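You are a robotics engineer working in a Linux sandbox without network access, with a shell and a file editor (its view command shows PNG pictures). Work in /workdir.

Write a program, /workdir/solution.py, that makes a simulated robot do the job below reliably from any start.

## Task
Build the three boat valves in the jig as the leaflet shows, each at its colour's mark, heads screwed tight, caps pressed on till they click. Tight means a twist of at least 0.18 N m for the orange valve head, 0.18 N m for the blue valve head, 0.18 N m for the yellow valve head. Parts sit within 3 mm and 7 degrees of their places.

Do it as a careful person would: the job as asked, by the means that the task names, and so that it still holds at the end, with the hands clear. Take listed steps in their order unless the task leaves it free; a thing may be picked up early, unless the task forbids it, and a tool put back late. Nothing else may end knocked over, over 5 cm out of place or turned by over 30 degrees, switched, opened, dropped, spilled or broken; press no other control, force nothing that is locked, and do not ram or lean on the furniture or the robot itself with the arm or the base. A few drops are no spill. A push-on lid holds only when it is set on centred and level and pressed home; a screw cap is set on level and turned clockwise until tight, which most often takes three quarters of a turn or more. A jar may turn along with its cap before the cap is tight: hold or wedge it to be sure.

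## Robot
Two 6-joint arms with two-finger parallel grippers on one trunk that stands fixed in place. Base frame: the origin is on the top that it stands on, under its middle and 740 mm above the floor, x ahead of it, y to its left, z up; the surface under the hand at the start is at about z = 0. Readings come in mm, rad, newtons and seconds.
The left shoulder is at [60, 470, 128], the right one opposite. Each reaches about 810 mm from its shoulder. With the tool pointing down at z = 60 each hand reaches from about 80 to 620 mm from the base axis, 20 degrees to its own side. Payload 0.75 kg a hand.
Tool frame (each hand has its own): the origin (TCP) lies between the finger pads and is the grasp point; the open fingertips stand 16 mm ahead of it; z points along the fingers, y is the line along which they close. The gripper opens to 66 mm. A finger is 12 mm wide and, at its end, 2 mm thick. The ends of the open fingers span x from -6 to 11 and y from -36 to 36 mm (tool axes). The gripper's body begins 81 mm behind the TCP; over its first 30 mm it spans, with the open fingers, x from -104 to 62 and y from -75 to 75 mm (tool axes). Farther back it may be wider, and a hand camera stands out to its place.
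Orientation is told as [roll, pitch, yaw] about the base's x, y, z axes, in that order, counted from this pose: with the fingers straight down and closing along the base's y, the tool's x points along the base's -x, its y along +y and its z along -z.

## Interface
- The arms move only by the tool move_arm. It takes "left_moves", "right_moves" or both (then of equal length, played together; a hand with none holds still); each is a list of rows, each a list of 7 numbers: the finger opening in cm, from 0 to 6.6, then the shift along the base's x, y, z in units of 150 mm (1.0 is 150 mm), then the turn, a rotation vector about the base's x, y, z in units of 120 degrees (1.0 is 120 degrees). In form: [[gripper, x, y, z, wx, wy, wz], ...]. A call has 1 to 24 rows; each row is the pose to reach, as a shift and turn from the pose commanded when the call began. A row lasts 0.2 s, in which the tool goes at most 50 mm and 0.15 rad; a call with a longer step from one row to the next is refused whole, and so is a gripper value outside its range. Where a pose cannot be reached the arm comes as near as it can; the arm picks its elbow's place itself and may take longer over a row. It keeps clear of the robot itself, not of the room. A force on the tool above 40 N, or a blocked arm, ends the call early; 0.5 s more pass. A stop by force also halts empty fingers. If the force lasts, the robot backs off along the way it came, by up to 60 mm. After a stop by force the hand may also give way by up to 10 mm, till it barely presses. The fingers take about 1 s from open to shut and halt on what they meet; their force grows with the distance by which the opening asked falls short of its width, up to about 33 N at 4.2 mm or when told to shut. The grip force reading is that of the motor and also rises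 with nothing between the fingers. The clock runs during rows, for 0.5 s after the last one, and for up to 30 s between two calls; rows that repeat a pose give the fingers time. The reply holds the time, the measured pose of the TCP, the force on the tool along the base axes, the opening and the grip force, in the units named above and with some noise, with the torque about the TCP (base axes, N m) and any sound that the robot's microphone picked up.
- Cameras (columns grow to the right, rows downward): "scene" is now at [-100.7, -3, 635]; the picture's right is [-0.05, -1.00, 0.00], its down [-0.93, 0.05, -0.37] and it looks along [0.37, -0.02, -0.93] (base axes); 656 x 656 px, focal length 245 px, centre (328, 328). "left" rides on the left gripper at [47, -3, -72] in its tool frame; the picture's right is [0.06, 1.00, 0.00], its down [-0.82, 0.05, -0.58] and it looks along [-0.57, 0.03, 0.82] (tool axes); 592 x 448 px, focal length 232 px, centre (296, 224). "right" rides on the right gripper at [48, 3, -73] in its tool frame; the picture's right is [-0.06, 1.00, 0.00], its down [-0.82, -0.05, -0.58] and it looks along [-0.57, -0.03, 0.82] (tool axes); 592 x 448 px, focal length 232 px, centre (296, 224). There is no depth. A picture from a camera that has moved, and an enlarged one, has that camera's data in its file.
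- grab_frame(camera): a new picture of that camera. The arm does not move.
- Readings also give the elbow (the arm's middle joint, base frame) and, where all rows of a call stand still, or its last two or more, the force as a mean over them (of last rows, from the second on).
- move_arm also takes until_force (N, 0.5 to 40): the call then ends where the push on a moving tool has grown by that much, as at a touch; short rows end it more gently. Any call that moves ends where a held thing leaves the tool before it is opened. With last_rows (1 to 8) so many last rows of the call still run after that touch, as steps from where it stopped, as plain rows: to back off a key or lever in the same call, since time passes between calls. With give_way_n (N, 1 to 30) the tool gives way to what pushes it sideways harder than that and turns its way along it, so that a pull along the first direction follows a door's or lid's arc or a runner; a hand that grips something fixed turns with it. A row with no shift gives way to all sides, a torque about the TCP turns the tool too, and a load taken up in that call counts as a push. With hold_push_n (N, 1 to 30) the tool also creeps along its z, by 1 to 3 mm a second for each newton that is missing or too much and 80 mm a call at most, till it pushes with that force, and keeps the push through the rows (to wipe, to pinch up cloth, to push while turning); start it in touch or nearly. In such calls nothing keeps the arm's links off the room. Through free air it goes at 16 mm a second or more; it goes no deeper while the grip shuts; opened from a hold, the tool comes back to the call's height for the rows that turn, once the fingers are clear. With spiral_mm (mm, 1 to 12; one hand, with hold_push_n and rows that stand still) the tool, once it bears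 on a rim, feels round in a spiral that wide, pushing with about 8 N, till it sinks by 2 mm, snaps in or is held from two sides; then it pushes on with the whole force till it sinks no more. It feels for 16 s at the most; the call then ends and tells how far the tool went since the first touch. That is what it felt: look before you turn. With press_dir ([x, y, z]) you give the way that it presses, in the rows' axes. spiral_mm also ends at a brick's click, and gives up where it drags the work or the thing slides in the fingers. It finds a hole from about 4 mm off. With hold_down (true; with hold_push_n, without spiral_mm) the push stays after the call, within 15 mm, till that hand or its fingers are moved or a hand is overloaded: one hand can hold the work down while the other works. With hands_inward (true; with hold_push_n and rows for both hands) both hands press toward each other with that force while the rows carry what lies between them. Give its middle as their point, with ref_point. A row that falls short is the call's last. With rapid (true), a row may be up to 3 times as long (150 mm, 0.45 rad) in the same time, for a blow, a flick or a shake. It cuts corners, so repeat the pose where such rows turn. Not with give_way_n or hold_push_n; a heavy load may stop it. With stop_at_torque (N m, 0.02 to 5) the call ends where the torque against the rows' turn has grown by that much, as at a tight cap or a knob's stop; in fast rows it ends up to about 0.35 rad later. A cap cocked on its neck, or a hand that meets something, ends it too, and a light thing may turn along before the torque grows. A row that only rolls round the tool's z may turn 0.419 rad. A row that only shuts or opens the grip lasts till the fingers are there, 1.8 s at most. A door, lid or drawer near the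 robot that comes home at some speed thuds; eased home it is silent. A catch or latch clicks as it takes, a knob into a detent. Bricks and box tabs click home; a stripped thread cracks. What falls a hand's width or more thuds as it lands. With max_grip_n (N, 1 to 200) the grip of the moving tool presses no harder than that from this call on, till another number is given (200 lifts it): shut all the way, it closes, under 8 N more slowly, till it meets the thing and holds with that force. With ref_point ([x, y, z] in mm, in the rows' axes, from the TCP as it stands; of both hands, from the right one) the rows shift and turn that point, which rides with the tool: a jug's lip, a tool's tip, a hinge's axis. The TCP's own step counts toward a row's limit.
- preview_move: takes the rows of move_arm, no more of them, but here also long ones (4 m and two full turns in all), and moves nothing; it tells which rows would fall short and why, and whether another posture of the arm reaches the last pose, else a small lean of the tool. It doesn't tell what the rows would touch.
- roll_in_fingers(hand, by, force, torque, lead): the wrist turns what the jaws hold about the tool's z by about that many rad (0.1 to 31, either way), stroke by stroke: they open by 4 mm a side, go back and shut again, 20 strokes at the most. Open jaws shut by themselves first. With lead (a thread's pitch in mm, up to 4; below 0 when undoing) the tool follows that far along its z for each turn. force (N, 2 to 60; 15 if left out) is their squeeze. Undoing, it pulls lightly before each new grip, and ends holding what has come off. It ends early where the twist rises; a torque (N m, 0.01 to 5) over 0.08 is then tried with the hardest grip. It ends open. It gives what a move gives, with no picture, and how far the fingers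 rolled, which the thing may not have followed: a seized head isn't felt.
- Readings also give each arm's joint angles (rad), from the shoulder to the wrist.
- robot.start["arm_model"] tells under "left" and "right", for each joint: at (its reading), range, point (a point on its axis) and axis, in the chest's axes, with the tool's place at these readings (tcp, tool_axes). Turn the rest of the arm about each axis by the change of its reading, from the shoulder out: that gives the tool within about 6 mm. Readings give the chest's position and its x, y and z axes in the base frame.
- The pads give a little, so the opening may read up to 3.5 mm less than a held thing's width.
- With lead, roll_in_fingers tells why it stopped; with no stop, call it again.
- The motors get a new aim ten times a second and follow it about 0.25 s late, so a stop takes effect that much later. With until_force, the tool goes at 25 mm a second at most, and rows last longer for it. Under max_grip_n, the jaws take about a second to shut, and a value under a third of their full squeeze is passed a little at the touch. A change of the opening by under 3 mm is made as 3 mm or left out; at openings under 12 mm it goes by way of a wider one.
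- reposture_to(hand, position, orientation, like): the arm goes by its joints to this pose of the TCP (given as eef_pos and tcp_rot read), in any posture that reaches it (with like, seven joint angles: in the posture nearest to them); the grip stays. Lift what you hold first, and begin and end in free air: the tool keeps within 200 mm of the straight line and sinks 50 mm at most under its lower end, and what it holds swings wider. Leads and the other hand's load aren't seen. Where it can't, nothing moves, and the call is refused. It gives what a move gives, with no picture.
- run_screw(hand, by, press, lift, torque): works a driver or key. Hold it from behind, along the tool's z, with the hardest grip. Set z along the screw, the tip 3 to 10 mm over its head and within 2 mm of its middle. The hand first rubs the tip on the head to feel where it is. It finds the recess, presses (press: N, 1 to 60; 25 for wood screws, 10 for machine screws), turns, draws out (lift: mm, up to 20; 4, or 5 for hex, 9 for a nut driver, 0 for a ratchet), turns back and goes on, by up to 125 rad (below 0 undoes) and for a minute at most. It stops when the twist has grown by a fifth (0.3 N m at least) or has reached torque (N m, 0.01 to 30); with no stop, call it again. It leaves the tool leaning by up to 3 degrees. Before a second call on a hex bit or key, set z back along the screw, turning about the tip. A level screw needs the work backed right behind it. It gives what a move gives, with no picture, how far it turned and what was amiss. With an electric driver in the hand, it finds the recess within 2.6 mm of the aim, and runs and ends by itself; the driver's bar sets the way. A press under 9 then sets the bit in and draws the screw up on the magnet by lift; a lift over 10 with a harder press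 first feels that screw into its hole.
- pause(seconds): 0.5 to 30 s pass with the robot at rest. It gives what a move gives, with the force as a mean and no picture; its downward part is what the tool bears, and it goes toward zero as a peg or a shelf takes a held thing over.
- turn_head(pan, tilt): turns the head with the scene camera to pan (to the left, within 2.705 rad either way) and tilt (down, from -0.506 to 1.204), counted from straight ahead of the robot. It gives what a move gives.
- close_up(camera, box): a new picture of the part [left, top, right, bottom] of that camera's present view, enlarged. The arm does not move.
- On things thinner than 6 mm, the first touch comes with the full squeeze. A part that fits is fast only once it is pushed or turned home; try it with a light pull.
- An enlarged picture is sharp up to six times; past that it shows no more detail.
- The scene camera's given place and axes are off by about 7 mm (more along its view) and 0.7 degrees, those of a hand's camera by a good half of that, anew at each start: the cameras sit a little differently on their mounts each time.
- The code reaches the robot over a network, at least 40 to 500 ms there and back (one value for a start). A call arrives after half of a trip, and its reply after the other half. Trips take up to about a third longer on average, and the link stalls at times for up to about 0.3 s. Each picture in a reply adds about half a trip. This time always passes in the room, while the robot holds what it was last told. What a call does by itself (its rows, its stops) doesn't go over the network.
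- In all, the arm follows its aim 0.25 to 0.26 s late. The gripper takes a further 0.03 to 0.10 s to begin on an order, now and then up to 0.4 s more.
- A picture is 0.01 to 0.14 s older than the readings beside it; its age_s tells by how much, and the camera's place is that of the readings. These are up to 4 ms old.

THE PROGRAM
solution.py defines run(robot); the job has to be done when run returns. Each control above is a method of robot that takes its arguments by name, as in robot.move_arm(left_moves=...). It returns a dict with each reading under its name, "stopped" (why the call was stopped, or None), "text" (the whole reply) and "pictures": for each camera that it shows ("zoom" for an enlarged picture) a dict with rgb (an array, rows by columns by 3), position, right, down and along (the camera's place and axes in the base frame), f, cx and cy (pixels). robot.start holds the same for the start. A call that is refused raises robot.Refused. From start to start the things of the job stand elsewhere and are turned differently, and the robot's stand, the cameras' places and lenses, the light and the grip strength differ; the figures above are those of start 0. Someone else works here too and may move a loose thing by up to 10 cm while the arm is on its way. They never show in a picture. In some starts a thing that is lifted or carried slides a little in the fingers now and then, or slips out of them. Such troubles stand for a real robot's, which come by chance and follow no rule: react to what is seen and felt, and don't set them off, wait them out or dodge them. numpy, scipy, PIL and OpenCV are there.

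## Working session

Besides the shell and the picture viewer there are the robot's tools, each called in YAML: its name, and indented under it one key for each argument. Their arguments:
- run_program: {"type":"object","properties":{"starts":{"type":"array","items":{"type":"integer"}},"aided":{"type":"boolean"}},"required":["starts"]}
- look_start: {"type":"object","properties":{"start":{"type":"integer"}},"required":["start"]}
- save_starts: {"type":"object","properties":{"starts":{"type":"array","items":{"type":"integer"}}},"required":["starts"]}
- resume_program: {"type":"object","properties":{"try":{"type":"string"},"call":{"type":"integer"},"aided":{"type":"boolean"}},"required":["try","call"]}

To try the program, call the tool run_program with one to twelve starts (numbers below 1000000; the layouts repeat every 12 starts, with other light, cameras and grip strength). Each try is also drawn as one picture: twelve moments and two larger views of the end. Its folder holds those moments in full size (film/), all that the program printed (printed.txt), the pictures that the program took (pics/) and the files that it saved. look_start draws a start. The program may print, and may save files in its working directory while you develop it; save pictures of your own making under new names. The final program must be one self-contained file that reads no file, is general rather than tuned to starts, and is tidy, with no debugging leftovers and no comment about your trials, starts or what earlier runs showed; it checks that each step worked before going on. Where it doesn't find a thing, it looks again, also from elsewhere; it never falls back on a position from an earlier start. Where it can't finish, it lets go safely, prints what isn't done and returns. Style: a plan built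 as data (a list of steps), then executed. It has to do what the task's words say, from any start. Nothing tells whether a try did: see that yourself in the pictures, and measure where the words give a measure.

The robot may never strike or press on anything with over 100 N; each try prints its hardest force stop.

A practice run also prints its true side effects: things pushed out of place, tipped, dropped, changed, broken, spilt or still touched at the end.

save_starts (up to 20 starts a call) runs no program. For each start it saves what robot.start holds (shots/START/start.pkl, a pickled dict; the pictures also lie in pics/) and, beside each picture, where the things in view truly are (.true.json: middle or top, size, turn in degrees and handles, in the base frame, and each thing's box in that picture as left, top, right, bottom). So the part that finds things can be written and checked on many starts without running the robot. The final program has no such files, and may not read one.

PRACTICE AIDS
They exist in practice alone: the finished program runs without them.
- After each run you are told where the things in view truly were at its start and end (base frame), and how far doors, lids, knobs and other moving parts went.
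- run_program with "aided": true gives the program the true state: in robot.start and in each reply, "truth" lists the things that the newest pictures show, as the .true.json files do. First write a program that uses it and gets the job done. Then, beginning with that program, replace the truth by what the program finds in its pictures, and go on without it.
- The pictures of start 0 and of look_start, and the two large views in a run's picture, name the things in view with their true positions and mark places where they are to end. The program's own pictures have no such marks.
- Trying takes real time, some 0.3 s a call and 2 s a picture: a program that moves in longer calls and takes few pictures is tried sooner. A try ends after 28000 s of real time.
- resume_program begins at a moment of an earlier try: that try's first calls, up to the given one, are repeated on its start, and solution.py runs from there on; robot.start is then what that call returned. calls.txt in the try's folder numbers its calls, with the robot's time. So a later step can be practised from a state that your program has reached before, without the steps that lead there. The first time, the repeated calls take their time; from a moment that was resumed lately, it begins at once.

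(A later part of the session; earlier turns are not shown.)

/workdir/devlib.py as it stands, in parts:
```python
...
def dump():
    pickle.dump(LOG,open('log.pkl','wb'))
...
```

View /workdir/pics/m.png

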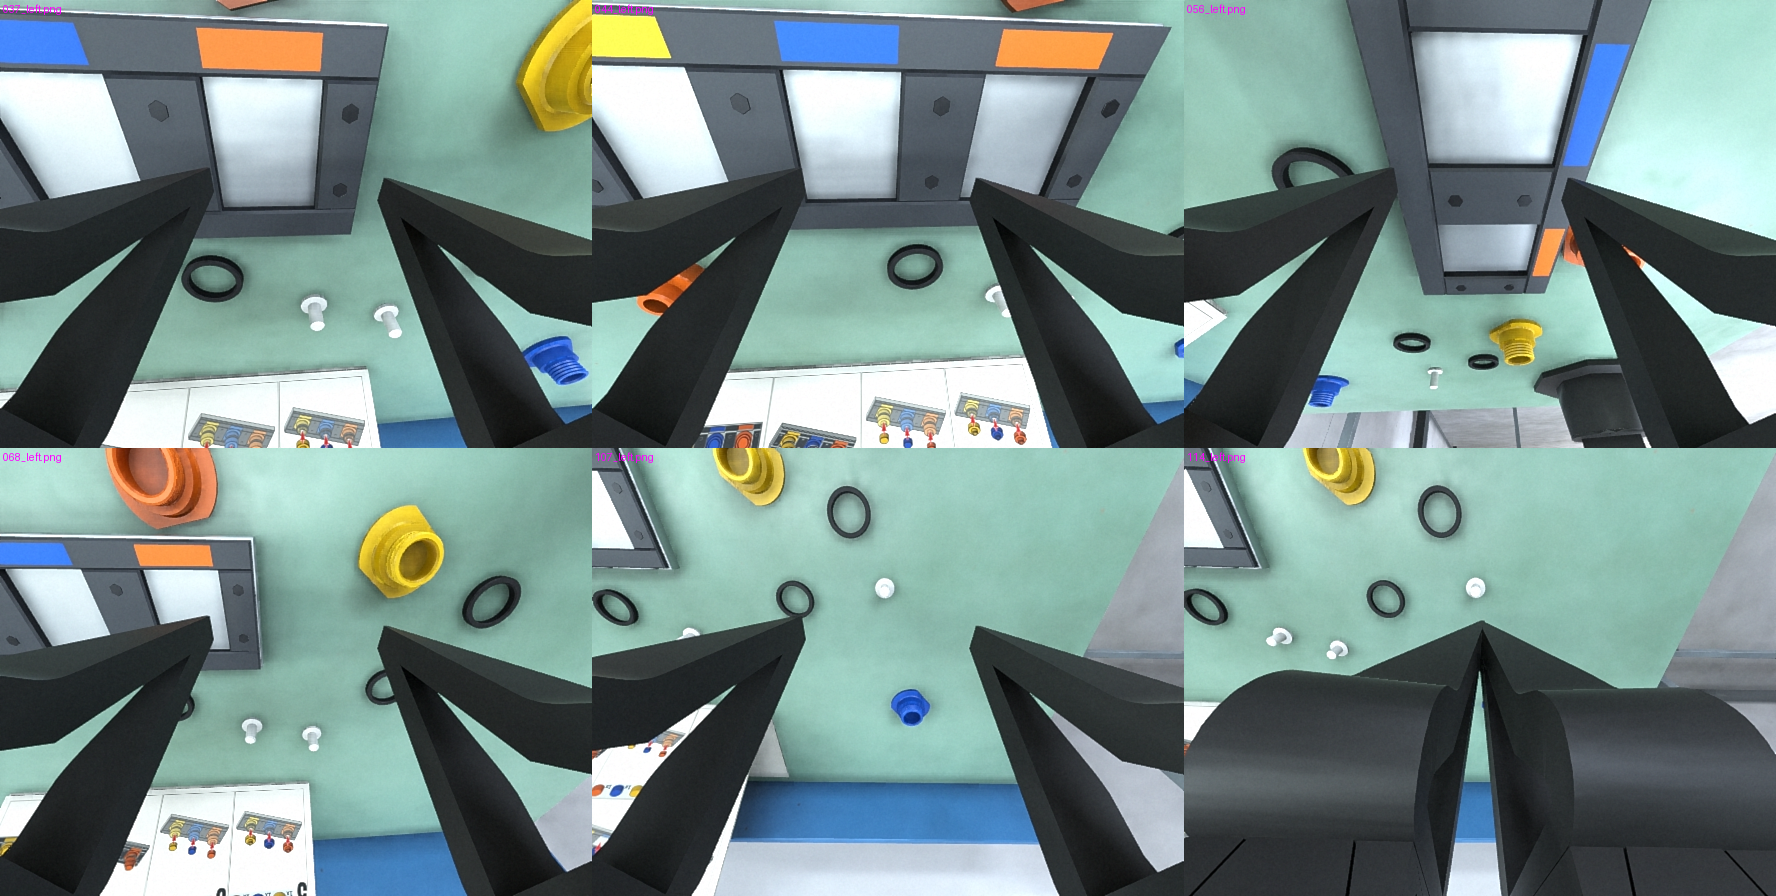

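```bash
cd /workdir; cat > kin.py <<'EOF'
import numpy as np, pickle
from scipy.spatial.transform import Rotation as Rot
np.set_printoptions(precision=2,suppress=True,linewidth=170)
DOWN=np.diag([-1.,1,-1])
J=[0,1,3,4,5,6]
class Kin:
    def __init__(s,start,side):
        m=start['arm_model'][side]
        s.q0=np.array(m['at'])[J]; s.pt=np.array(m['point'])[J]+start['chest position']; ax=np.array(m['axis'])[J]; s.ax=ax/np.linalg.norm(ax,axis=1)[:,None]
        s.tcp=np.array(m['tcp'])+start['chest position']; s.R0=Rot.from_matrix(np.array(m['tool_axes']).T).as_matrix()
    def fk(s,q,full=False):
        R=np.eye(3); t=np.zeros(3); A=[];P=[]
        for a,p,d in zip(s.ax,s.pt,q-s.q0):
            A.append(R@a); P.append(R@p+t)
            Q=Rot.from_rotvec(a*d).as_matrix()
            t=t+R@(p-Q@p); R=R@Q
        x=R@s.tcp+t; A=np.array(A);P=np.array(P)
        if full: return x,R@s.R0,np.vstack([np.cross(A,x-P).T,A.T]),A,P
        return x,R@s.R0
    def ik(s,x,R,q):
        q=q.copy()
        for i in range(30):
            a,B,Jc,_,_=s.fk(q,True)
            e=np.r_[x-a,Rot.from_matrix(R@B.T).as_rotvec()]
            dq=np.linalg.solve(Jc,e); q+=dq*min(1,0.4/max(1e-9,abs(dq).max()))
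            if abs(dq).max()<1e-7: break
        return q
EOF
cat > an1.py <<'EOF'
from kin import *
import sys
L=pickle.load(open(sys.argv[1],'rb'))
K={s:Kin(L[0],s) for s in('left','right')}
qp=None
for d in L:
    if d['tag']!='move': continue
    s=d['side']; q=np.array(d[s+'_joint angles'])[J]
    x,R=K[s].fk(q)
    qr=K[s].ik(np.array(d[s+'_eef_pos']),Rot.from_euler('xyz',d[s+'_tcp_rot']).as_matrix()@DOWN,q)
    qc=K[s].ik(d['cp'],d['cR']@DOWN,q)
    print(s[0],'fkerr',np.round(x-d[s+'_eef_pos'],1),'lag',np.round((qc-qr)*1000).astype(int),'moved',None if qp is None else np.round((qr-qp)*1000).astype(int))
    qp=qr
EOF
python3 an1.py runs/005_start1/log.pkl
```

```text
r fkerr [-0.1  0.2  0.1] lag [  9  -5  23  -7 -16   6] moved None
l fkerr [ 0.2  0.1 -0.1] lag [  0  13 -22   3   0  -3] moved [ 842  678 -353  -10 -315  842]
l fkerr [ 0.3 -0.2  0.2] lag [  0  12 -21   3   2  -3] moved [ 0  1 -1  0 -2  0]
l fkerr [ 0.2 -0.   0.1] lag [  0  12 -19   3   1  -3] moved [ 0  1 -1  0  1  0]
l fkerr [0.1 0.  0.3] lag [  1  12 -19   2   3  -2] moved [ 0  0  0  1 -1 -1]
l fkerr [ 0.2  0.  -0.4] lag [  1   9 -16   6   4  -8] moved [  1  14 -23  -1   2   4]
l fkerr [ 0.2 -0.1  0.2] lag [  1   6 -10  10   4  -8] moved [ 0  1 -2  0  1 -5]
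l fkerr [-0.3 -0.3  0.2] lag [ 1  1 -2  7  2 -1] moved [ 0  1 -1  6  2 -8]
l fkerr [0.2 0.1 0.2] lag [ 0 -4 -4  4  3 -1] moved [ 1  0  9  0 -3  8]
l fkerr [ 0.2 -0.6  0.1] lag [ -2  -7 -11   4   6  -3] moved [ 1 -1  5 -4 -1  2]
l fkerr [-0.1  0.  -0.3] lag [ -7  -7 -20   5   6  -7] moved [ 0 -1 -3  0  4 -2]
l fkerr [ 0.  -0.4  0.7] lag [ -5  -6 -18   5   4  -4] moved [ -8   0 -10   1   3  -6]
l fkerr [-0.1 -0.2  0.4] lag [ -2  -6 -14   5  -1  -3] moved [ 0  0 -2  0  1  2]
l fkerr [0.  0.1 0.3] lag [  0  -5 -11   4   0  -5] moved [ 0 -1  1  1 -4  2]
l fkerr [ 0.  -0.4  0.6] lag [ 0 -5 -7  7  2 -6] moved [ 3  1 -1 -4 -3  0]
l fkerr [ 0.2 -0.3  0.3] lag [-3 -9 -4  9  5 -9] moved [ 0 -1 11  1 -3  0]
l fkerr [ 0.1 -0.1 -0.1] lag [ -6 -13  -5  10   9 -11] moved [ 0  0  3  1  0 -2]
l fkerr [-0.7 -0.3  0.9] lag [ -7 -17  -6  11   6 -10] moved [-2  0 -1  0  6 -2]
l fkerr [ 0.2 -0.1  0.7] lag [ -7 -17  -5  11   0  -7] moved [-1 -5 -1  1  2 -2]
l fkerr [-0.1 -0.2  0.5] lag [ -6 -16  -5  10  -4  -8] moved [-1 -1  0  0 -1  4]
l fkerr [ 0.  -0.1  0.2] lag [  0 -14  -5   9   0  -5] moved [  1  -2   3   1 -11   2]
l fkerr [ 0.  -0.6  0.5] lag [  3 -12  -6   5   6   1] moved [ 4 -1  2  2 -1 -2]
l fkerr [ 0.2 -0.5  0.5] lag [-2 -9 -8  8  7 -3] moved [ 8  0  0 -6  5  9]
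l fkerr [-0.4 -0.2 -0.2] lag [ -6  -7 -10  10   7  -4] moved [ 0  0 -1  1  1 -3]
l fkerr [-0.6 -0.5  0.3] lag [ -7  -4 -12   9   8  -4] moved [-4 -1  2  3 -1 -1]
l fkerr [-0.2 -0.3  0.5] lag [-7 16 -9  9  5 -4] moved [ -1   3  32  -1 -53  -1]
l fkerr [-0.1 -0.4 -0.3] lag [-6 14 -9  7  4 -5] moved [ 0 24  1  2 -1  1]
l fkerr [-0.3 -0.2  0.3] lag [-5  8 -7  5  1 -4] moved [ 0  3 -1  0  2 -3]
l fkerr [-0.3 -0.2  0.3] lag [-4  2 -5  2 -2  0] moved [ 0  0  0  0  0 -2]
l fkerr [-0.2 -0.5  0.3] lag [-4 -3 -3  7 -6 -6] moved [ 0  0  0 -7  1 10]
l fkerr [-0.4 -0.1  0.3] lag [ -2 -10  -8   4   2  -8] moved [-30 -74 135   0 -53 -31]
l fkerr [ 0.2 -0.2  0.3] lag [ -1 -13 -18   4   9  -6] moved [ -1 -48 -88   0 142  -2]
l fkerr [-0.3 -0.5  0.4] lag [-2 12 -3  5  1 -6] moved [   1   25   83   -1 -141    0]
l fkerr [-0.2 -0.3 -0.1] lag [  1  15 -30   4  16   0] moved [  82  270 -426    1  165   79]
l fkerr [-0.  -0.2 -0.3] lag [ -1  14 -33   4  18  -1] moved [  38  216 -386   -1  173   37]
l fkerr [-0.9 -0.1 -0.3] lag [ -2 -20 -10   4   8  -7] moved [ -35 -181  366    0 -164  -30]
l fkerr [ 0.2 -0.2  0.2] lag [  1  17 -38   4  21  -4] moved [ -72   36 -100    0   43  -71]
l fkerr [-0.5 -0.  -0.1] lag [ -2 -27   6  13 -12  -6] moved [ 72 -29  84  -9 -23 870]
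l fkerr [ 0.2 -0.7  0.9] lag [ -3 -25   5  17 -21  -1] moved [  1  -2   2  -4   8 765]
l fkerr [-0.2 -0.2  0.3] lag [ -4 -20  -5   7   0 -10] moved [    1    -4     9    10   -20 -1561]
l fkerr [0.1 0.1 0.1] lag [  0 -18 -10  -5   8   1] moved [  -4   -2    5   12   -7 -810]
l fkerr [-0.1 -0.2  0.1] lag [  6 -16 -11 -19  -3  10] moved [  -6   -3    1   13   11 -779]
l fkerr [-0.  -0.2  0.2] lag [ -1 -13  -2   7   4   1] moved [ 229 -329  512 -460 -246 1980]
l fkerr [-0.5 -0.4 -0.1] lag [-5 -5 -1  7  4 -6] moved [-325 -253  140  435  149 -500]
l fkerr [-0.2 -0.3 -0. ] lag [ 9 -8 -7 -9  1  6] moved [-795 -332   26   16  318 -794]
r fkerr [ 0.2 -0.6  0.3] lag [ -1  24 -22   1  -4   0] moved [ 814  603 -215   -9 -401  810]
r fkerr [ 0.1 -0.6 -0.1] lag [ -1  -7 -11   0   0   2] moved [  -1  -19 -109    1  145   -1]
r fkerr [ 0.4 -0.4  0.6] lag [-1 20 -4  0 -2  1] moved [   1   23   91    0 -146    1]
r fkerr [-0.3 -0.4 -0.1] lag [ -1  14 -21   2  10   1] moved [  85  279 -435   -2  167   85]
r fkerr [-0.5  0.2  0.2] lag [ -1  20 -40   3  21   3] moved [  36  209 -372   -1  165   34]
r fkerr [-0.2  0.1  0.8] lag [ -3 -11 -12   3   6  -6] moved [ -34 -185  363    0 -160  -28]
r fkerr [-0.2  0.   0.6] lag [  1  16 -26   3  12  -3] moved [ -72   45 -113    0   50  -71]
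r fkerr [-0.3  0.  -0.3] lag [  4  -9 -13 -10   3   5] moved [  65  -47  115   12  -47 -739]
r fkerr [-0.  -0.9 -0.6] lag [  7  -9   2 -21 -20  12] moved [  -2    0  -14   10   23 -776]
r fkerr [-0.1 -0.5 -0.4] lag [  0  -7 -16   3   8   3] moved [   7   -2   17  -23  -29 1579]
r fkerr [-0.2 -0.4  0.2] lag [ -5  -6 -14  19  -5  -5] moved [  5  -1  -2 -15  13 807]
r fkerr [-0.2 -0.1  0.1] lag [ -7  -6  16  24 -36  -8] moved [  2   0 -29  -6  30 773]
r fkerr [0.1 0.1 0.3] lag [-2 -4 -3  3 -7 -3] moved [  218  -329   540  -414  -266 -1174]
r fkerr [ 0.1 -0.5  0.6] lag [-3 -1  6  8  0 -6] moved [-327 -248  132  430  142 -504]
r fkerr [ 0.  -0.   0.2] lag [ 12   1   8 -11 -13  12] moved [-797 -337   19   19  328 -799]
l fkerr [ 0.1 -0.3  0.1] lag [ 11   0   2 -11  -3   9] moved [  0   1   6  -1 -10   1]
l fkerr [-0.2 -0.5  0.5] lag [10  1  1 -7 -2  7] moved [ 1 -1  0 -3 -1  3]
l fkerr [-0.1 -0.2  0.4] lag [10  1  1 -9 -2  8] moved [ 0  0  0  2  0 -1]
l fkerr [-0.1 -0.5  0.4] lag [ 9  1  2 -7 -3  6] moved [ 1  0  0 -2  0  2]
```

```bash
cd /workdir; P=runs/005_start1/pics; cat $P/104_zoom.json; python3 -c "
from PIL import Image
a=Image.open('$P/104_zoom.png').crop((0,150,656,520)).resize((1312,740),Image.LANCZOS); a.save('pics/m.png')
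a=Image.open('$P/044_left.png').crop((0,0,592,260)).resize((1776,780),Image.LANCZOS); a.save('pics/m2.png')"
```

```text
{"position": [-92.7, 0.7, 641.3], "right": [0.01, -0.9999, 0.0], "down": [-0.8882, -0.0089, -0.4594], "along": [0.4594, 0.0046, -0.8882], "f": 1344.0, "cx": 318.6, "cy": 412.3, "age_s": 0.045}
```

View /workdir/pics/m.png

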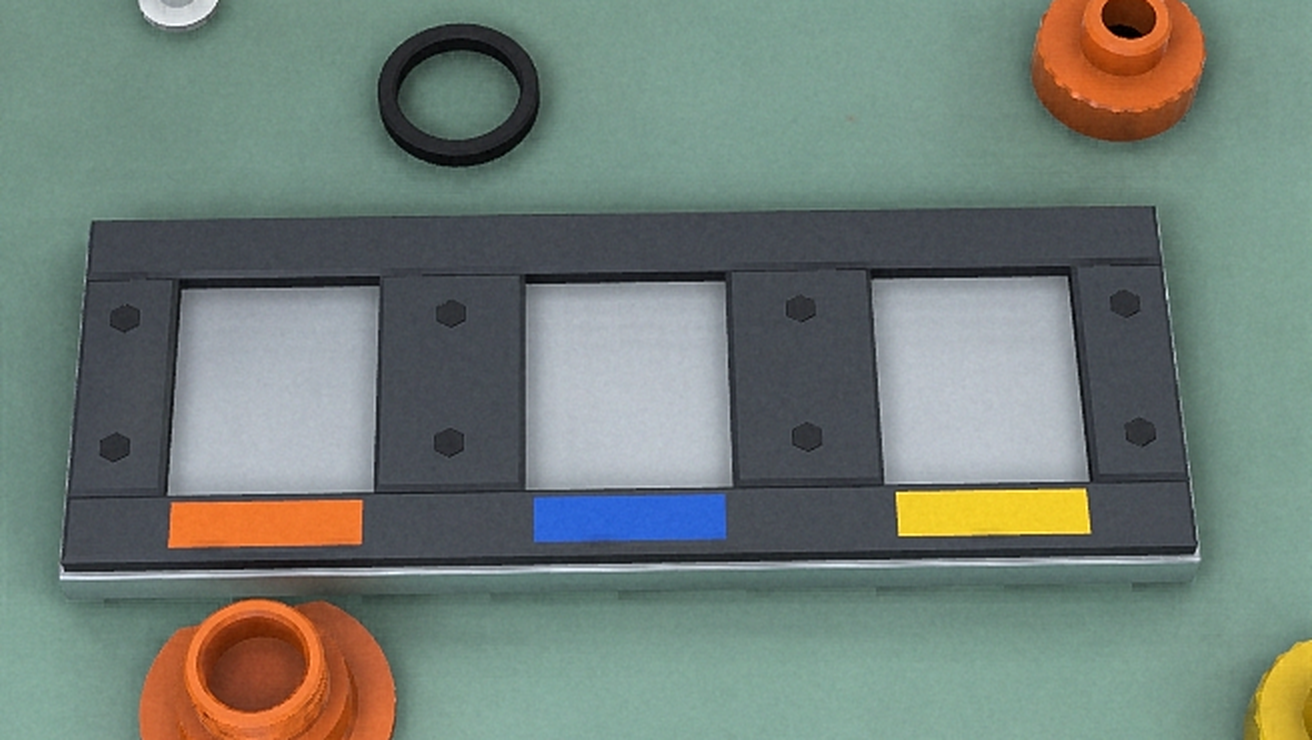

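View /workdir/pics/m2.png

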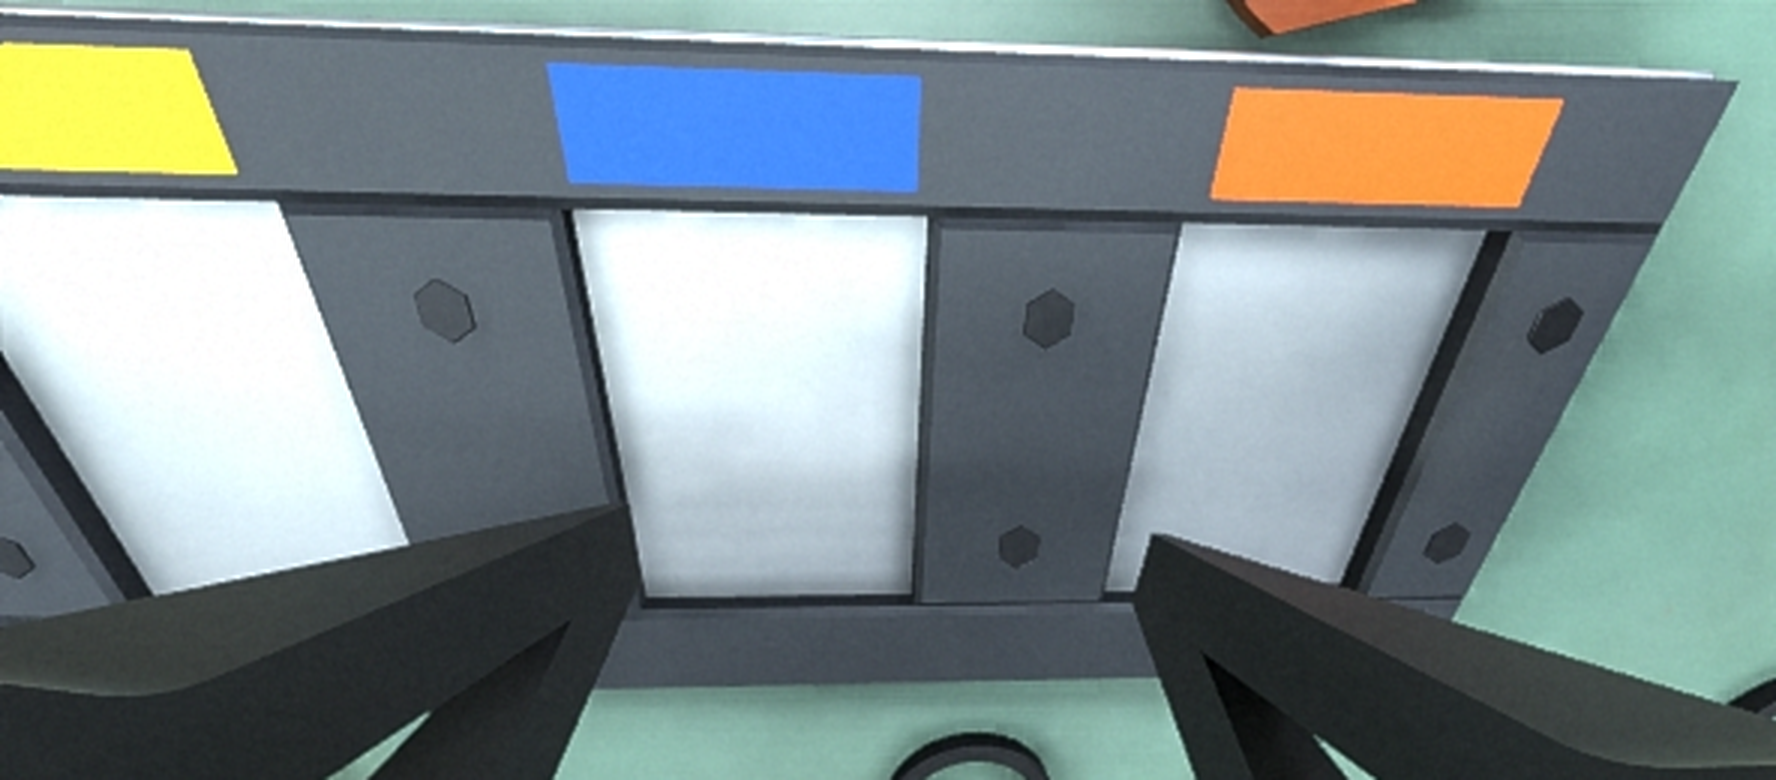

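```bash
cd /workdir; cat > an2.py <<'EOF'
from kin import *
import json
c=json.load(open('runs/005_start1/pics/104_zoom.json'))
def bp(u,v,z):
    u=u/2; v=v/2+150
    d=np.array(c['along'])+np.array(c['right'])*(u-c['cx'])/c['f']+np.array(c['down'])*(v-c['cy'])/c['f']
    return np.array(c['position'])+d*(z-c['position'][2])/d[2]
print('seal',bp(459,89,8),'head',bp(1129,14,28),'base',bp(254,663,34))
for n,pts,z in (('outer',[(92,221),(1155,206),(1197,548),(63,562)],22),('mo',[(171,504),(362,500),(361,545),(168,549)],22),('mb',[(534,497),(725,494),(727,539),(534,542)],22),('my',[(896,492),(1087,488),(1091,533),(898,536)],22),
   ('po',[(181,289),(379,287),(374,491),(167,494)],16),('pb',[(526,283),(726,281),(732,487),(526,490)],16),('py',[(872,278),(1069,276),(1089,482),(884,484)],16),('foot',[(65,598),(1195,583)],0)):
    print(n,[bp(*p,z)[:2] for p in pts])
EOF
python3 an2.py
```

```text
seal [376.33  56.99   8.  ] head [ 389.67 -134.57   28.  ] base [181.86  98.39  34.  ]
outer [array([320.28, 155.03]), array([ 328.17, -138.17]), array([ 222.26, -140.7 ]), array([215.3 , 151.66])]
mo [array([232.44, 125.37]), array([234.12,  75.7 ]), array([220.97,  75.21]), array([219.31, 124.96])]
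mb [array([235.45,  30.9 ]), array([236.84, -18.91]), array([223.66, -19.36]), array([222.29,  30.53])]
my [array([237.87, -63.55]), array([ 239.56, -113.48]), array([ 226.34, -113.63]), array([224.97, -63.62])]
po [array([302.24, 129.81]), array([303.43,  75.53]), array([240.  ,  73.41]), array([238.56, 127.9 ])]
pb [array([305.13,  35.23]), array([306.33, -19.71]), array([242.14, -20.96]), array([240.7 ,  33.36])]
py [array([307.7 , -59.85]), array([ 308.89, -114.05]), array([ 244.58, -115.23]), array([243.44, -61.08])]
foot [array([215.59, 155.34]), array([ 223.01, -144.3 ])]
```

```bash
cd /workdir; cat > an3.py <<'EOF'
from kin import *
import cv2
from scipy.optimize import least_squares
from scipy.ndimage import map_coordinates
L=pickle.load(open('runs/005_start1/log.pkl','rb'))
pics=[d for d in L if d['tag']=='pic'][:29]
names=['pitch','mw','mx0','mx1','pw','pl','zt','h','ch','ox','oy']
G0=dict(pitch=95,mw=25,mx0=-50,mx1=-37,pw=27.7,pl=33.7,zt=22,h=6,ch=1.5,ox=53,oy=147)
def model(G,C):
    # list of (A,B,inward normal of the bright/coloured side, kind)
    E=[]; zt=G['zt']; zf=zt-G['h']; zc=zt-G['ch']
    for k in(1,0,-1):
        y=k*G['pitch']; c=[(G['mx0'],y-G['mw']),(G['mx1'],y-G['mw']),(G['mx1'],y+G['mw']),(G['mx0'],y+G['mw'])]
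        for i in range(4): E.append((np.r_[c[i],zt],np.r_[c[(i+1)%4],zt],'mark'))
        c=np.array([(-G['pl'],y-G['pw']),(G['pl'],y-G['pw']),(G['pl'],y+G['pw']),(-G['pl'],y+G['pw'])])
        for i in range(4):
            a,b=c[i],c[(i+1)%4]; t=(b-a)/np.linalg.norm(b-a); n=np.array([-t[1],t[0]])
            s=(C[:2]-a)@n
            if s>0: E.append((np.r_[a,zf],np.r_[b,zf],'pocket'))
            elif -s<C[2]-zt: E.append((np.r_[a,zc],np.r_[b,zc],'pocket'))
            else: E.append((np.r_[a-n*G['ch'],zt],np.r_[b-n*G['ch'],zt],'pocket'))
    return E
def samples(G,C):
    P=[];T=[];K=[]
    for a,b,k in model(G,C):
        for s in np.linspace(.2,.8,8): P.append(a+(b-a)*s); T.append(b-a); K.append(k)
    return np.array(P),np.array(T),np.array(K)
def proj(p,x,P):
    Q=(P-x[3:])@Rot.from_rotvec(x[:3]).as_matrix()
    return np.c_[p['cx']+p['f']*Q[:,0]/Q[:,2],p['cy']+p['f']*Q[:,1]/Q[:,2]]
def jigpose(c,yaw): return Rot.from_euler('z',yaw).as_matrix(),np.r_[c,0]
Rj,tj=jigpose([272,0],0.022)
V=[]
for d in pics:
    p=list(d['pictures'].values())[0]
    R=Rj.T@np.c_[p['right'],p['down'],p['along']]; x=np.r_[Rot.from_matrix(R).as_rotvec(),Rj.T@(p['position']-tj)]
    img=p['rgb'].astype(np.float32).max(2); img=cv2.GaussianBlur(img,(0,0),0.8)
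    m=np.ones(img.shape,np.uint8)
    if d['cam']!='scene':
        dark=(p['rgb'].max(2)<1).astype(np.uint8)
        if d['cam']=='left': polys=[[(216,162),(0,200),(0,448),(115,448),(220,190)],[(380,172),(592,232),(592,448),(440,448),(372,200)]]
        else: polys=[[(216,172),(0,232),(0,448),(150,448),(226,200)],[(374,162),(592,200),(592,448),(470,448),(368,190)]]
        for q in polys: cv2.fillPoly(m,[np.array(q)],0)
    V.append(dict(p=p,x=x,x0=x.copy(),img=img,m=m,d=d))
def at(img,uv): return map_coordinates(img,[uv[...,1]-.5,uv[...,0]-.5],order=1,mode='constant')
def meas(v,G,rng):
    P,T,K=samples(G,v['x'][3:]); u=proj(v['p'],v['x'],P); t=proj(v['p'],v['x'],P+T*1e-3)-u; t/=np.linalg.norm(t,axis=1)[:,None]
    n=np.c_[t[:,1],-t[:,0]]
    s=np.arange(-rng,rng+.01,.25); uv=u[:,None]+n[:,None]*s[None,:,None]
    g=at(v['img'],uv+n[:,None]*.5)-at(v['img'],uv-n[:,None]*.5)
    ok=at(v['m'].astype(np.float32),uv).min(1)>.99
    i=g.argmax(1); ok&=(i>0)&(i<len(s)-1)&(g.max(1)>20); i=np.clip(i,1,len(s)-2); r=np.arange(len(i))
    a,b,c=g[r,i-1],g[r,i],g[r,i+1]; off=s[i]+.25*.5*(a-c)/(a-2*b+c-1e-9)
    v['ok']=ok; v['n']=n; v['u']=u+n*off[:,None]; v['C']=v['x'][3:].copy()
def res(v,x,G,bias=0):
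    P,_,_=samples(G,v['C']); return (((proj(v['p'],x,P)-v['u'])*v['n']).sum(1)+bias)[v['ok']]
G=dict(G0)
for v in V:
    # coarse search over small camera turns
    best=(-1,None); P,T,K=samples(G,v['x'][3:]); gx=cv2.Sobel(cv2.GaussianBlur(v['img'],(0,0),3),cv2.CV_32F,1,0)*v['m']; gy=cv2.Sobel(cv2.GaussianBlur(v['img'],(0,0),3),cv2.CV_32F,0,1)*v['m']
    for dx in np.arange(-20,21,2.):
      for dy in np.arange(-20,21,2.):
       for dz in (-10,0,10):
        x=v['x0']+[0,0,0,dx,dy,dz]; u=proj(v['p'],x,P); t=proj(v['p'],x,P+T*1e-3)-u; t/=np.linalg.norm(t,axis=1)[:,None]
        sc=np.clip(at(gx,u)*t[:,1]-at(gy,u)*t[:,0],0,200).sum()
        if sc>best[0]: best=(sc,x)
    v['x']=best[1]
    for rng in(14,10,8,6,4,3,3):
        meas(v,G,rng); v['x']=least_squares(lambda x:res(v,x,G),v['x'],loss='cauchy',f_scale=rng/4).x
free=['mw','mx0','mx1','pw','pl','h','ch']
for it in range(3):
    for v in V: meas(v,G,2.5)
    for k in range(4):
        # Schur-style alternation on the geometry
        A=[];b=[]
        for v in V:
            o=least_squares(lambda x:res(v,x,G,G.get('bias',0)),v['x'],loss='cauchy',f_scale=.3); v['x']=o.x
            r=res(v,v['x'],G,G.get('bias',0)); w=1/np.sqrt(1+(r/.3)**2)
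            Jx=np.array([(res(v,v['x']+np.eye(6)[i]*1e-5,G,G.get('bias',0))-r)/1e-5 for i in range(6)]).T*w[:,None]
            Jg=np.array([(res(v,v['x'],{**G,n:G[n]+1e-4},G.get('bias',0))-r)/1e-4 for n in free]+[np.ones(len(r))]).T*w[:,None]
            Pn=np.eye(len(r))-Jx@np.linalg.pinv(Jx); A.append(Pn@Jg); b.append(Pn@(r*w))
        dg=np.linalg.lstsq(np.vstack(A),-np.concatenate(b),rcond=None)[0]
        for n,e in zip(free+['bias'],dg): G[n]=G.get(n,0)+e
    print({k:round(float(x),2) for k,x in G.items()})
for v in V:
    r=res(v,v['x'],G,G['bias']); dR=(Rot.from_rotvec(v['x'][:3])*Rot.from_rotvec(v['x0'][:3]).inv()).as_rotvec()
    print(v['d']['cam'],v['ok'].sum(),'rms %.2f'%np.sqrt(np.mean(r**2)),'read',v['x0'][3:],'dpos',v['x'][3:]-v['x0'][3:],'drot',np.degrees(dR))
pickle.dump([(v['d']['cam'],v['d']['state'],v['x'],{k:a for k,a in v['p'].items() if k!='rgb'}) for v in V],open('jigposes.pkl','wb'))
EOF
time python3 an3.py
```

```text
{'pitch': 95.0, 'mw': 25.01, 'mx0': -49.81, 'mx1': -36.82, 'pw': 27.53, 'pl': 33.55, 'zt': 22.0, 'h': 7.11, 'ch': 1.76, 'ox': 53.0, 'oy': 147.0, 'bias': -0.21}
{'pitch': 95.0, 'mw': 25.01, 'mx0': -49.8, 'mx1': -36.81, 'pw': 27.52, 'pl': 33.55, 'zt': 22.0, 'h': 7.12, 'ch': 1.77, 'ox': 53.0, 'oy': 147.0, 'bias': -0.22}
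{'pitch': 95.0, 'mw': 25.01, 'mx0': -49.8, 'mx1': -36.81, 'pw': 27.52, 'pl': 33.55, 'zt': 22.0, 'h': 7.12, 'ch': 1.77, 'ox': 53.0, 'oy': 147.0, 'bias': -0.22}
left 97 rms 0.21 read [-49.16  88.9  146.8 ] dpos [13.51 11.12 -4.3 ] drot [ 3.54  2.09 -0.9 ]
left 129 rms 0.20 read [-48.85  89.1  192.9 ] dpos [13.47 10.65 -4.51] drot [ 3.49  2.16 -0.93]
left 110 rms 0.19 read [-48.67  88.29 157.1 ] dpos [13.47 11.03 -4.18] drot [ 3.59  2.01 -0.93]
left 153 rms 0.20 read [-51.08   1.32 152.  ] dpos [16.45 11.28 -5.15] drot [ 3.7   1.75 -0.95]
left 167 rms 0.20 read [-52.01 -49.67 151.6 ] dpos [18.14 10.79 -5.67] drot [ 3.8   1.64 -0.99]
left 139 rms 0.21 read [-51.15  -1.88 140.9 ] dpos [16.32 11.1  -5.33] drot [ 3.7   1.75 -0.89]
left 0 rms nan read [-10.98   0.94 151.  ] dpos [229.24  36.07  16.59] drot [-7.12  9.28  2.47]
left 88 rms 0.12 read [-33.89 -35.76 140.1 ] dpos [14.22 14.71 -7.25] drot [ 3.74  1.71 -0.94]
left 128 rms 0.21 read [ -1.04 -47.19 140.3 ] dpos [10.61 15.8  -8.94] drot [ 3.82  1.56 -0.94]
left 139 rms 0.20 read [-51.46  -2.17 141.5 ] dpos [16.38 11.28 -5.17] drot [ 3.67  1.81 -0.93]
left 91 rms 0.12 read [-37.98  33.04 142.  ] dpos [15.51  7.23 -3.4 ] drot [ 3.78  1.89 -0.97]
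left 142 rms 0.22 read [ -4.51  49.41 143.5 ] dpos [12.23  5.45 -3.43] drot [ 3.81  1.94 -1.02]
left 130 rms 0.24 read [-123.22   59.33  142.9 ] dpos [20.47 11.28 -4.47] drot [4.79 0.19 0.65]
left 99 rms 0.16 read [-77.26 157.44 211.3 ] dpos [11.86  9.92 -4.33] drot [ 3.54  2.24 -0.99]
right 128 rms 0.21 read [-54.51 -90.82 157.1 ] dpos [ 1.67 -0.31  9.32] drot [1.69 1.43 1.61]
right 174 rms 0.19 read [-51.93 -86.98 197.  ] dpos [ 0.96 -0.53  9.33] drot [1.78 1.53 1.91]
right 141 rms 0.20 read [-52.01 -86.48 159.8 ] dpos [ 1.71 -0.94  9.06] drot [1.75 1.5  1.64]
right 168 rms 0.19 read [-50.37   1.81 153.5 ] dpos [-0.04 -0.97  9.37] drot [1.58 1.69 2.05]
right 157 rms 0.20 read [-49.47  51.7  152.1 ] dpos [-0.44 -1.67  9.42] drot [1.52 1.86 2.42]
right 165 rms 0.20 read [-50.32   4.01 144.2 ] dpos [ 0.22 -0.94  9.25] drot [1.64 1.71 1.99]
right 97 rms 0.20 read [-10.09   0.42 153.4 ] dpos [ 0.14 -0.49  9.41] drot [1.73 1.57 2.14]
right 98 rms 0.11 read [-37.13 -32.89 145.  ] dpos [ 0.19 -1.43  8.07] drot [1.76 1.67 1.97]
right 135 rms 0.20 read [ -5.28 -49.1  149.8 ] dpos [-0.3  -2.05  6.44] drot [1.99 1.44 1.95]
right 167 rms 0.19 read [-49.15   2.68 144.9 ] dpos [ 0.24 -1.13  9.32] drot [1.63 1.73 2.01]
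right 99 rms 0.13 read [-33.34  34.84 144.9 ] dpos [ 1.03 -0.98  9.82] drot [1.65 2.13 2.  ]
right 129 rms 0.19 read [  1.74  47.27 153.  ] dpos [-0.05 -1.05  9.  ] drot [1.76 1.79 2.07]
right 164 rms 0.21 read [-125.84  -55.05  145.8 ] dpos [-2.38 -3.02  6.8 ] drot [0.24 2.13 1.63]
right 145 rms 0.20 read [ -82.01 -153.93  213.6 ] dpos [ 1.76 -0.5   9.26] drot [1.77 1.5  1.87]
scene 192 rms 0.22 read [-364.6     8.72  641.3 ] dpos [-1.31 -4.6   4.89] drot [-0.03  0.16 -0.31]
numpy/_core/fromnumeric.py:3860: RuntimeWarning: Mean of empty slice.
  return _methods._mean(a, axis=axis, dtype=dtype,
numpy/_core/_methods.py:144: RuntimeWarning: invalid value encountered in scalar divide
  ret = ret.dtype.type(ret / rcount)

real	0m30.350s
user	0m30.308s
sys	0m0.212s
```

```bash
cd /workdir; cat > an4.py <<'EOF'
from kin import *
from scipy.optimize import least_squares
S=pickle.load(open('runs/005_start1/log.pkl','rb'))[0]
D=pickle.load(open('jigposes.pkl','rb'))
for side in('left','right'):
    K=Kin(S,side); V=[]
    for i,(cam,st,x,p) in enumerate(D):
        if cam!=side or i==6: continue
        q=np.array(st[side+'_joint angles'])[J]
        tp=np.array(st[side+'_eef_pos']); tR=Rot.from_euler('xyz',st[side+'_tcp_rot']).as_matrix()@DOWN
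        Rc=np.c_[p['right'],p['down'],p['along']]
        _,_,_,A,P=K.fk(q,True)
        V.append((q,A,P,Rc,p['position'],Rot.from_rotvec(x[:3]).as_matrix(),x[3:],tp,tR))
    print('cam in tool',np.array([v[8].T@(v[4]-v[7]) for v in V]).std(0),np.array([v[8].T@(v[4]-v[7]) for v in V]).mean(0))
    for flex in(0,1):
        def res(z):
            out=[]; Rj=Rot.from_euler('z',z[0]).as_matrix(); tj=z[1:4]
            for q,A,P,Rc,pc,Rm,pm,tp,tR in V:
                dq=z[4:10].copy()
                if flex:
                    G=np.array([0,0,-1.]); 
                    # gravity moments from point masses at elbow, wrist and hand
                    ms=[(P[2],1.0,2),(P[4],0.8,4),(tp-tR[:,2]*110,0.7,6)]
                    tau=np.array([sum(m*A[j]@np.cross(c-P[j],G) for c,m,k in ms if j<k) for j in range(6)])/1000
                    dq+=tau*np.r_[0,z[16],z[17],z[18],z[18],0]
                R=np.eye(3); t=np.zeros(3)
                for a,p,d in zip(A,P,dq):
                    Q=Rot.from_rotvec(a*d).as_matrix(); t=t+R@(p-Q@p); R=R@Q
                Rt=R@Rc@Rot.from_rotvec(z[10:13]).as_matrix(); pt=R@(pc+Rc@z[13:16])+t
                # compare where a point near the jig is seen
                X=tp-[0,0,60]; Xj=Rj.T@(X-tj)
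                out+=list(Rt.T@(X-pt)-Rm.T@(Xj-pm))+list(Rot.from_matrix(Rt.T@Rj@Rm).as_rotvec()*100)
            return np.r_[out,z[4:10]/.05*.2,z[10:13]/.007*.2,z[13:16]/3*.2,z[16:]/.05*.2]
        z=np.zeros(19); z[:4]=[.022,272,0,0]
        o=least_squares(res,z); r=o.fun[:len(V)*6].reshape(-1,6); z=o.x
        print(side,flex,'jig',z[:4],'dq deg',np.degrees(z[4:10]),'cam',np.degrees(z[10:13]),z[13:16],'flex',z[16:]*1000,'\n rms',r.std(0),'max',abs(r).max(0))
EOF
python3 an4.py
```

```text
cam in tool [0.3  0.28 0.2 ] [ 48.06  -3.14 -73.48]
left 0 jig [ -0.   254.83  -1.65  -3.45] dq deg [ 0.12  0.17  0.58  0.08  3.52 -2.28] cam [-0.06 -0.13 -0.05] [-0.06  0.38  7.44] flex [0. 0. 0.] 
 rms [0.16 0.22 0.2  0.1  0.14 0.09] max [0.43 0.45 0.46 0.2  0.34 0.21]
left 1 jig [ -0.01 252.06  -2.31  -1.81] dq deg [ 0.43 -0.18  0.66  0.08  3.64 -2.26] cam [-0.06 -0.13 -0.04] [-0.1   0.64  7.11] flex [ 3.34 -1.33 10.43] 
 rms [0.16 0.21 0.19 0.1  0.14 0.1 ] max [0.37 0.44 0.47 0.2  0.35 0.22]
cam in tool [0.43 0.45 0.21] [ 47.15   3.37 -72.79]
right 0 jig [ -0.   275.39   2.1   -2.42] dq deg [-0.95  0.01 -0.12  2.47 -0.75 -2.07] cam [-0.07 -0.13 -0.18] [ 2.14  2.37 -4.04] flex [0. 0. 0.] 
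 rms [0.17 0.12 0.13 0.08 0.14 0.11] max [0.34 0.3  0.26 0.21 0.42 0.33]
right 1 jig [  0.   273.03   3.43  -2.71] dq deg [-0.65  0.07  0.22  2.46 -0.71 -2.07] cam [-0.07 -0.13 -0.18] [ 2.13  2.19 -3.76] flex [ -0.19 -17.5   17.55] 
 rms [0.16 0.13 0.12 0.08 0.14 0.1 ] max [0.3  0.35 0.23 0.21 0.4  0.32]
```

```bash
cd /workdir; cat > an5.py <<'EOF'
from kin import *
import sys
L=pickle.load(open(sys.argv[1],'rb'))
for side in('left','right'):
    K=Kin(L[0],side); X=[];Y=[];Js=[];Q=[]
    for d in L:
        if d['tag']!='move' or d['side']!=side: continue
        s=side; q=np.array(d[s+'_joint angles'])[J]
        qr=K.ik(np.array(d[s+'_eef_pos']),Rot.from_euler('xyz',d[s+'_tcp_rot']).as_matrix()@DOWN,q)
        R0=Rot.from_euler('xyz',L[0][s+'_tcp_rot']).as_matrix()
        qc=K.ik(d['cp'],d['cR']@R0.T@DOWN,q)
        Jc=K.fk(qr,True)[2]; W=np.r_[np.array(d[s+'_contact_force'])/1000,d[s+'_torque']]
        X.append(qc-qr); Y.append(Jc.T@W); Js.append(np.linalg.inv(Jc)[:,:3]); Q.append(qr)
    X=np.array(X);Y=np.array(Y);Js=np.array(Js)
    from scipy.optimize import least_squares
    def res(z):
        lag=X+Js@z[:3]
        return ((lag*z[3:9]+Y)/[.25,.25,.2,.08,.08,.02]).ravel()
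    o=least_squares(res,np.r_[0,0,0,50,50,50,20,20,10.])
    print(side,'cmd0 offset',o.x[:3],'K',o.x[3:],'res',o.fun.reshape(-1,6).std(0)*[.25,.25,.2,.08,.08,.02],'tau std',Y.std(0))
    lag=X+Js@o.x[:3]; dq=np.diff(Q,axis=0)
    for j in range(6):
        print(j,'+',np.round(lag[1:][dq[:,j]>.008,j]*1000).astype(int),'-',np.round(lag[1:][dq[:,j]<-.008,j]*1000).astype(int))
EOF
python3 an5.py runs/005_start1/log.pkl
```

```text
left cmd0 offset [0.2  0.34 1.87] K [  4.09   7.19 139.44   2.86 -23.89   0.65] res [0.24 0.5  0.63 0.1  0.77 0.02] tau std [0.24 0.5  1.15 0.1  0.79 0.02]
0 + [3 2 3 2] - [-3  0  0  3 -3  3]
1 + [-2  2  1  2 -3  3] - [-22 -24 -32 -33 -22 -16 -17]
2 + [ 7  7  3  3  8  6 10 11  8  6 -6] - [ -4  -6  -8 -14  -7 -20   3]
3 + [-1 -1 -6  1 -3] - [-2 -7]
4 + [ -4   0  -3   3 -10  -6  -6] - [-13  -9 -11 -12  -8 -14 -16  -5]
5 + [ 4  2  7  5  5  9 14] - [ 6  0  0  2 -3  1  5  1  4]
right cmd0 offset [ 1.52 -1.35  5.62] K [-11.9   11.69 164.61   3.51 -10.22   0.23] res [0.24 0.6  0.94 0.1  1.01 0.02] tau std [0.24 0.58 1.49 0.1  1.01 0.02]
0 + [-5 -4 -3 -3 -3] - [-5 -2 -8 -2]
1 + [ 6  1 -6 -5 -4] - [-25 -31 -27 -23 -18  -3]
2 + [ 5  5  0  1  8  8 -7] - [-13  -4  -6 -12  -9   0   4]
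3 + [ 0 -4  6  0] - [ 0  4 -7]
4 + [ -6  -2   1  -3 -12  -6 -16  -2  -7] - [-11 -10  -7  -6  -5 -15]
5 + [-1  1  3  3  2  0] - [-5 -3 -2  0 -1 -8  0]
```

```bash
cd /workdir; cat > an5.py <<'EOF'
from kin import *
import sys
L=pickle.load(open(sys.argv[1],'rb'))
for side in('left','right'):
    K=Kin(L[0],side); X=[];Y=[];Js=[];Q=[];W_=[]
    for d in L:
        if d['tag']!='move' or d['side']!=side: continue
        s=side; q=np.array(d[s+'_joint angles'])[J]
        qr=K.ik(np.array(d[s+'_eef_pos']),Rot.from_euler('xyz',d[s+'_tcp_rot']).as_matrix()@DOWN,q)
        qc=K.ik(d['cp'],d['cR']@DOWN,q)
        Jc=K.fk(qr,True)[2]; W=np.r_[np.array(d[s+'_contact_force'])/1000,d[s+'_torque']]
        X.append(qc-qr); Y.append(Jc.T@W); Js.append(np.linalg.inv(Jc)); Q.append(qr); W_.append(W*[1000,1000,1000,1,1,1])
    X=np.array(X);Y=np.array(Y);Js=np.array(Js);Q=np.array(Q)
    from scipy.optimize import least_squares
    dq=np.diff(Q,axis=0); M=np.abs(dq)>.008; S=np.sign(dq)
    def res(z):
        lag=(X+Js@z[:6])[1:]
        return np.r_[((lag-S*z[6:12]-z[12:18])[M])*1000,z[12:18]*1000*[3,.1,.1,3,1,3]]
    o=least_squares(res,np.zeros(18),x_scale=np.r_[1,1,1,np.ones(15)*.001])
    print(side,'cmd0 offset',o.x[:3],o.x[3:6]*1000,'start rot',np.array(L[0][side+'_tcp_rot'])*1000,'b',o.x[6:12]*1000,'bias',o.x[12:]*1000,'rms',o.fun.std())
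    lag=X+Js@o.x[:6]
    for j in range(6):
        print(j,'+',np.round(lag[1:][dq[:,j]>.008,j]*1000).astype(int),'-',np.round(lag[1:][dq[:,j]<-.008,j]*1000).astype(int),'tau fit',np.polyfit(lag[:,j],Y[:,j],1),np.corrcoef(lag[:,j],Y[:,j])[0,1].round(2))
    for i in range(0,len(X),4): print(np.round(lag[i]*1000).astype(int),Y[i],W_[i])
EOF
python3 an5.py runs/005_start1/log.pkl
```

```text
left cmd0 offset [-2.07  1.67  1.75] [-0.19 -3.73 -2.74] start rot [ 9. 12. -3.] b [ 0.46 12.96  7.54 -6.45  4.06  0.51] bias [  1.33 -11.66  -0.89  -0.12   2.36  -0.37] rms 5.736257824905983
0 + [4 3 1 4] - [-1  2  1  4  0  5] tau fit [ 1.62 -0.02] 0.02
1 + [-1  3  1  3 -1  3] - [-21 -24 -31 -39 -22 -16 -18] tau fit [-7.35  0.01] -0.17
2 + [ 7  7  2  3  8  5 22 10  7  6 -4] - [ -4  -6  -8 -15 -10 -21   5] tau fit [-97.46  -0.03] -0.68
3 + [  4  -9 -22   4 -10] - [9 3] tau fit [-2.19 -0.01] -0.14
4 + [ 8 12  9 15 -8  6  4] - [ -2   3   0   0   3 -17  -5   6] tau fit [14.11 -0.22] 0.12
5 + [-1 -4  2  0 -5  1  5] - [ 1 -5 -5 -3 -8  2 12 -3  0] tau fit [-0.89  0.  ] -0.17
[  4   3 -11   0  -2  -1] [ 0.14  0.13  1.49  0.06  1.14 -0.  ] [-2.6   4.4   0.3   0.11  0.06  0.  ]
[ 5 -1 -4  3  1 -6] [-0.03  0.5   1.77  0.02  1.02  0.02] [-2.6   5.1  -1.   -0.12 -0.04  0.02]
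[  2 -18   0   1   4  -1] [-0.14 -0.14 -0.83 -0.01 -0.53 -0.01] [ 1.6  -2.4   0.2   0.01  0.07 -0.01]
[  4 -16   1   1  -3  -3] [-0.21  0.19 -0.47 -0.11 -0.37 -0.04] [ 1.6  -1.9  -0.3   0.1   0.06 -0.04]
[ -4 -28   6   7   3  -8] [ 0.01  0.18 -1.21 -0.03 -1.1  -0.  ] [ 2.2  -4.3  -1.   -0.1  -0.09  0.  ]
[  7 -23   5   2   4   3] [ 0.21  0.39 -0.43  0.03 -0.61 -0.01] [ 0.7  -2.3  -1.3  -0.1  -0.11 -0.01]
[-3  5  2  6  3 -2] [-0.39 -0.95 -0.69 -0.2   0.02 -0.  ] [ 1.   -0.1   2.3   0.14  0.02  0.  ]
[  0 -14   9   3  -9  -4] [-0.36  0.21 -0.1  -0.06 -0.12  0.02] [ 1.1  -0.5  -0.4   0.03  0.1   0.02]
[  4   3 -15   0  12   2] [-0.23  0.66  1.93 -0.06  1.23  0.01] [-2.4   6.4  -0.9  -0.13 -0.04  0.01]
[  1 -39  22   9 -17  -5] [ 0.21 -0.21 -1.48  0.06 -1.11  0.01] [ 2.1  -5.7  -0.1   0.1   0.03  0.01]
[  9 -28   4 -22  -8  12] [0.26 1.3  1.08 0.07 0.2  0.01] [-1.2   1.4  -2.6  -0.11 -0.08  0.01]
[  7 -10   5 -11   0   3] [ 0.07 -0.08 -0.33  0.   -0.19 -0.01] [ 0.7  -0.4   0.5   0.03 -0.04 -0.01]
right cmd0 offset [-3.7  -4.02  0.7 ] [-5.07  1.57  3.01] start rot [-14.  10.   2.] b [ 0.93 10.75  1.45 -9.3  -2.71 -0.6 ] bias [ 1.55 -9.06 14.   -0.51 -3.73  0.21] rms 8.481260961134382
0 + [2 3 2 8 4] - [1 4 0 5] tau fit [22.14 -0.11] 0.28
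1 + [10  6 -2 -3 -2] - [-22 -27 -26 -17 -15 -12] tau fit [0.44 0.28] 0.01
2 + [15 15 14 11 14 21 18] - [-3  8  5  1  4 29 43] tau fit [-35.67   0.67] -0.28
3 + [-11 -22   7 -16] - [ 2 18  4] tau fit [-2.08 -0.03] -0.23
4 + [  0   6   8   5 -25 -10 -41   4  -7] - [-4 -2  1 -2  4 -5] tau fit [-9.99 -0.05] -0.12
5 + [ 1  1  3  3 -4 -7] - [-5 -3  6 12 -1 -5  1] tau fit [-0.43  0.01] -0.11
[  2 -18  32 -11  -9  -5] [-0.06 -0.49 -1.53 -0.03 -0.82  0.03] [ 3.1   0.7   2.5   0.03 -0.18 -0.03]
[ 3 -2  5  1  6  1] [-0.45  0.6   1.9  -0.09  1.24  0.01] [-2.   -6.6  -0.8   0.15  0.02 -0.01]
[  8 -26  14 -11  -2   6] [ 0.39 -0.48 -2.16  0.09 -1.56 -0.02] [ 2.7   7.8   0.2  -0.1  -0.02  0.02]
[ -3 -23  43  23 -41  -7] [-0.22  0.24  1.39 -0.07  1.04 -0.01] [-1.9  -5.3  -0.1   0.07 -0.03  0.01]
```

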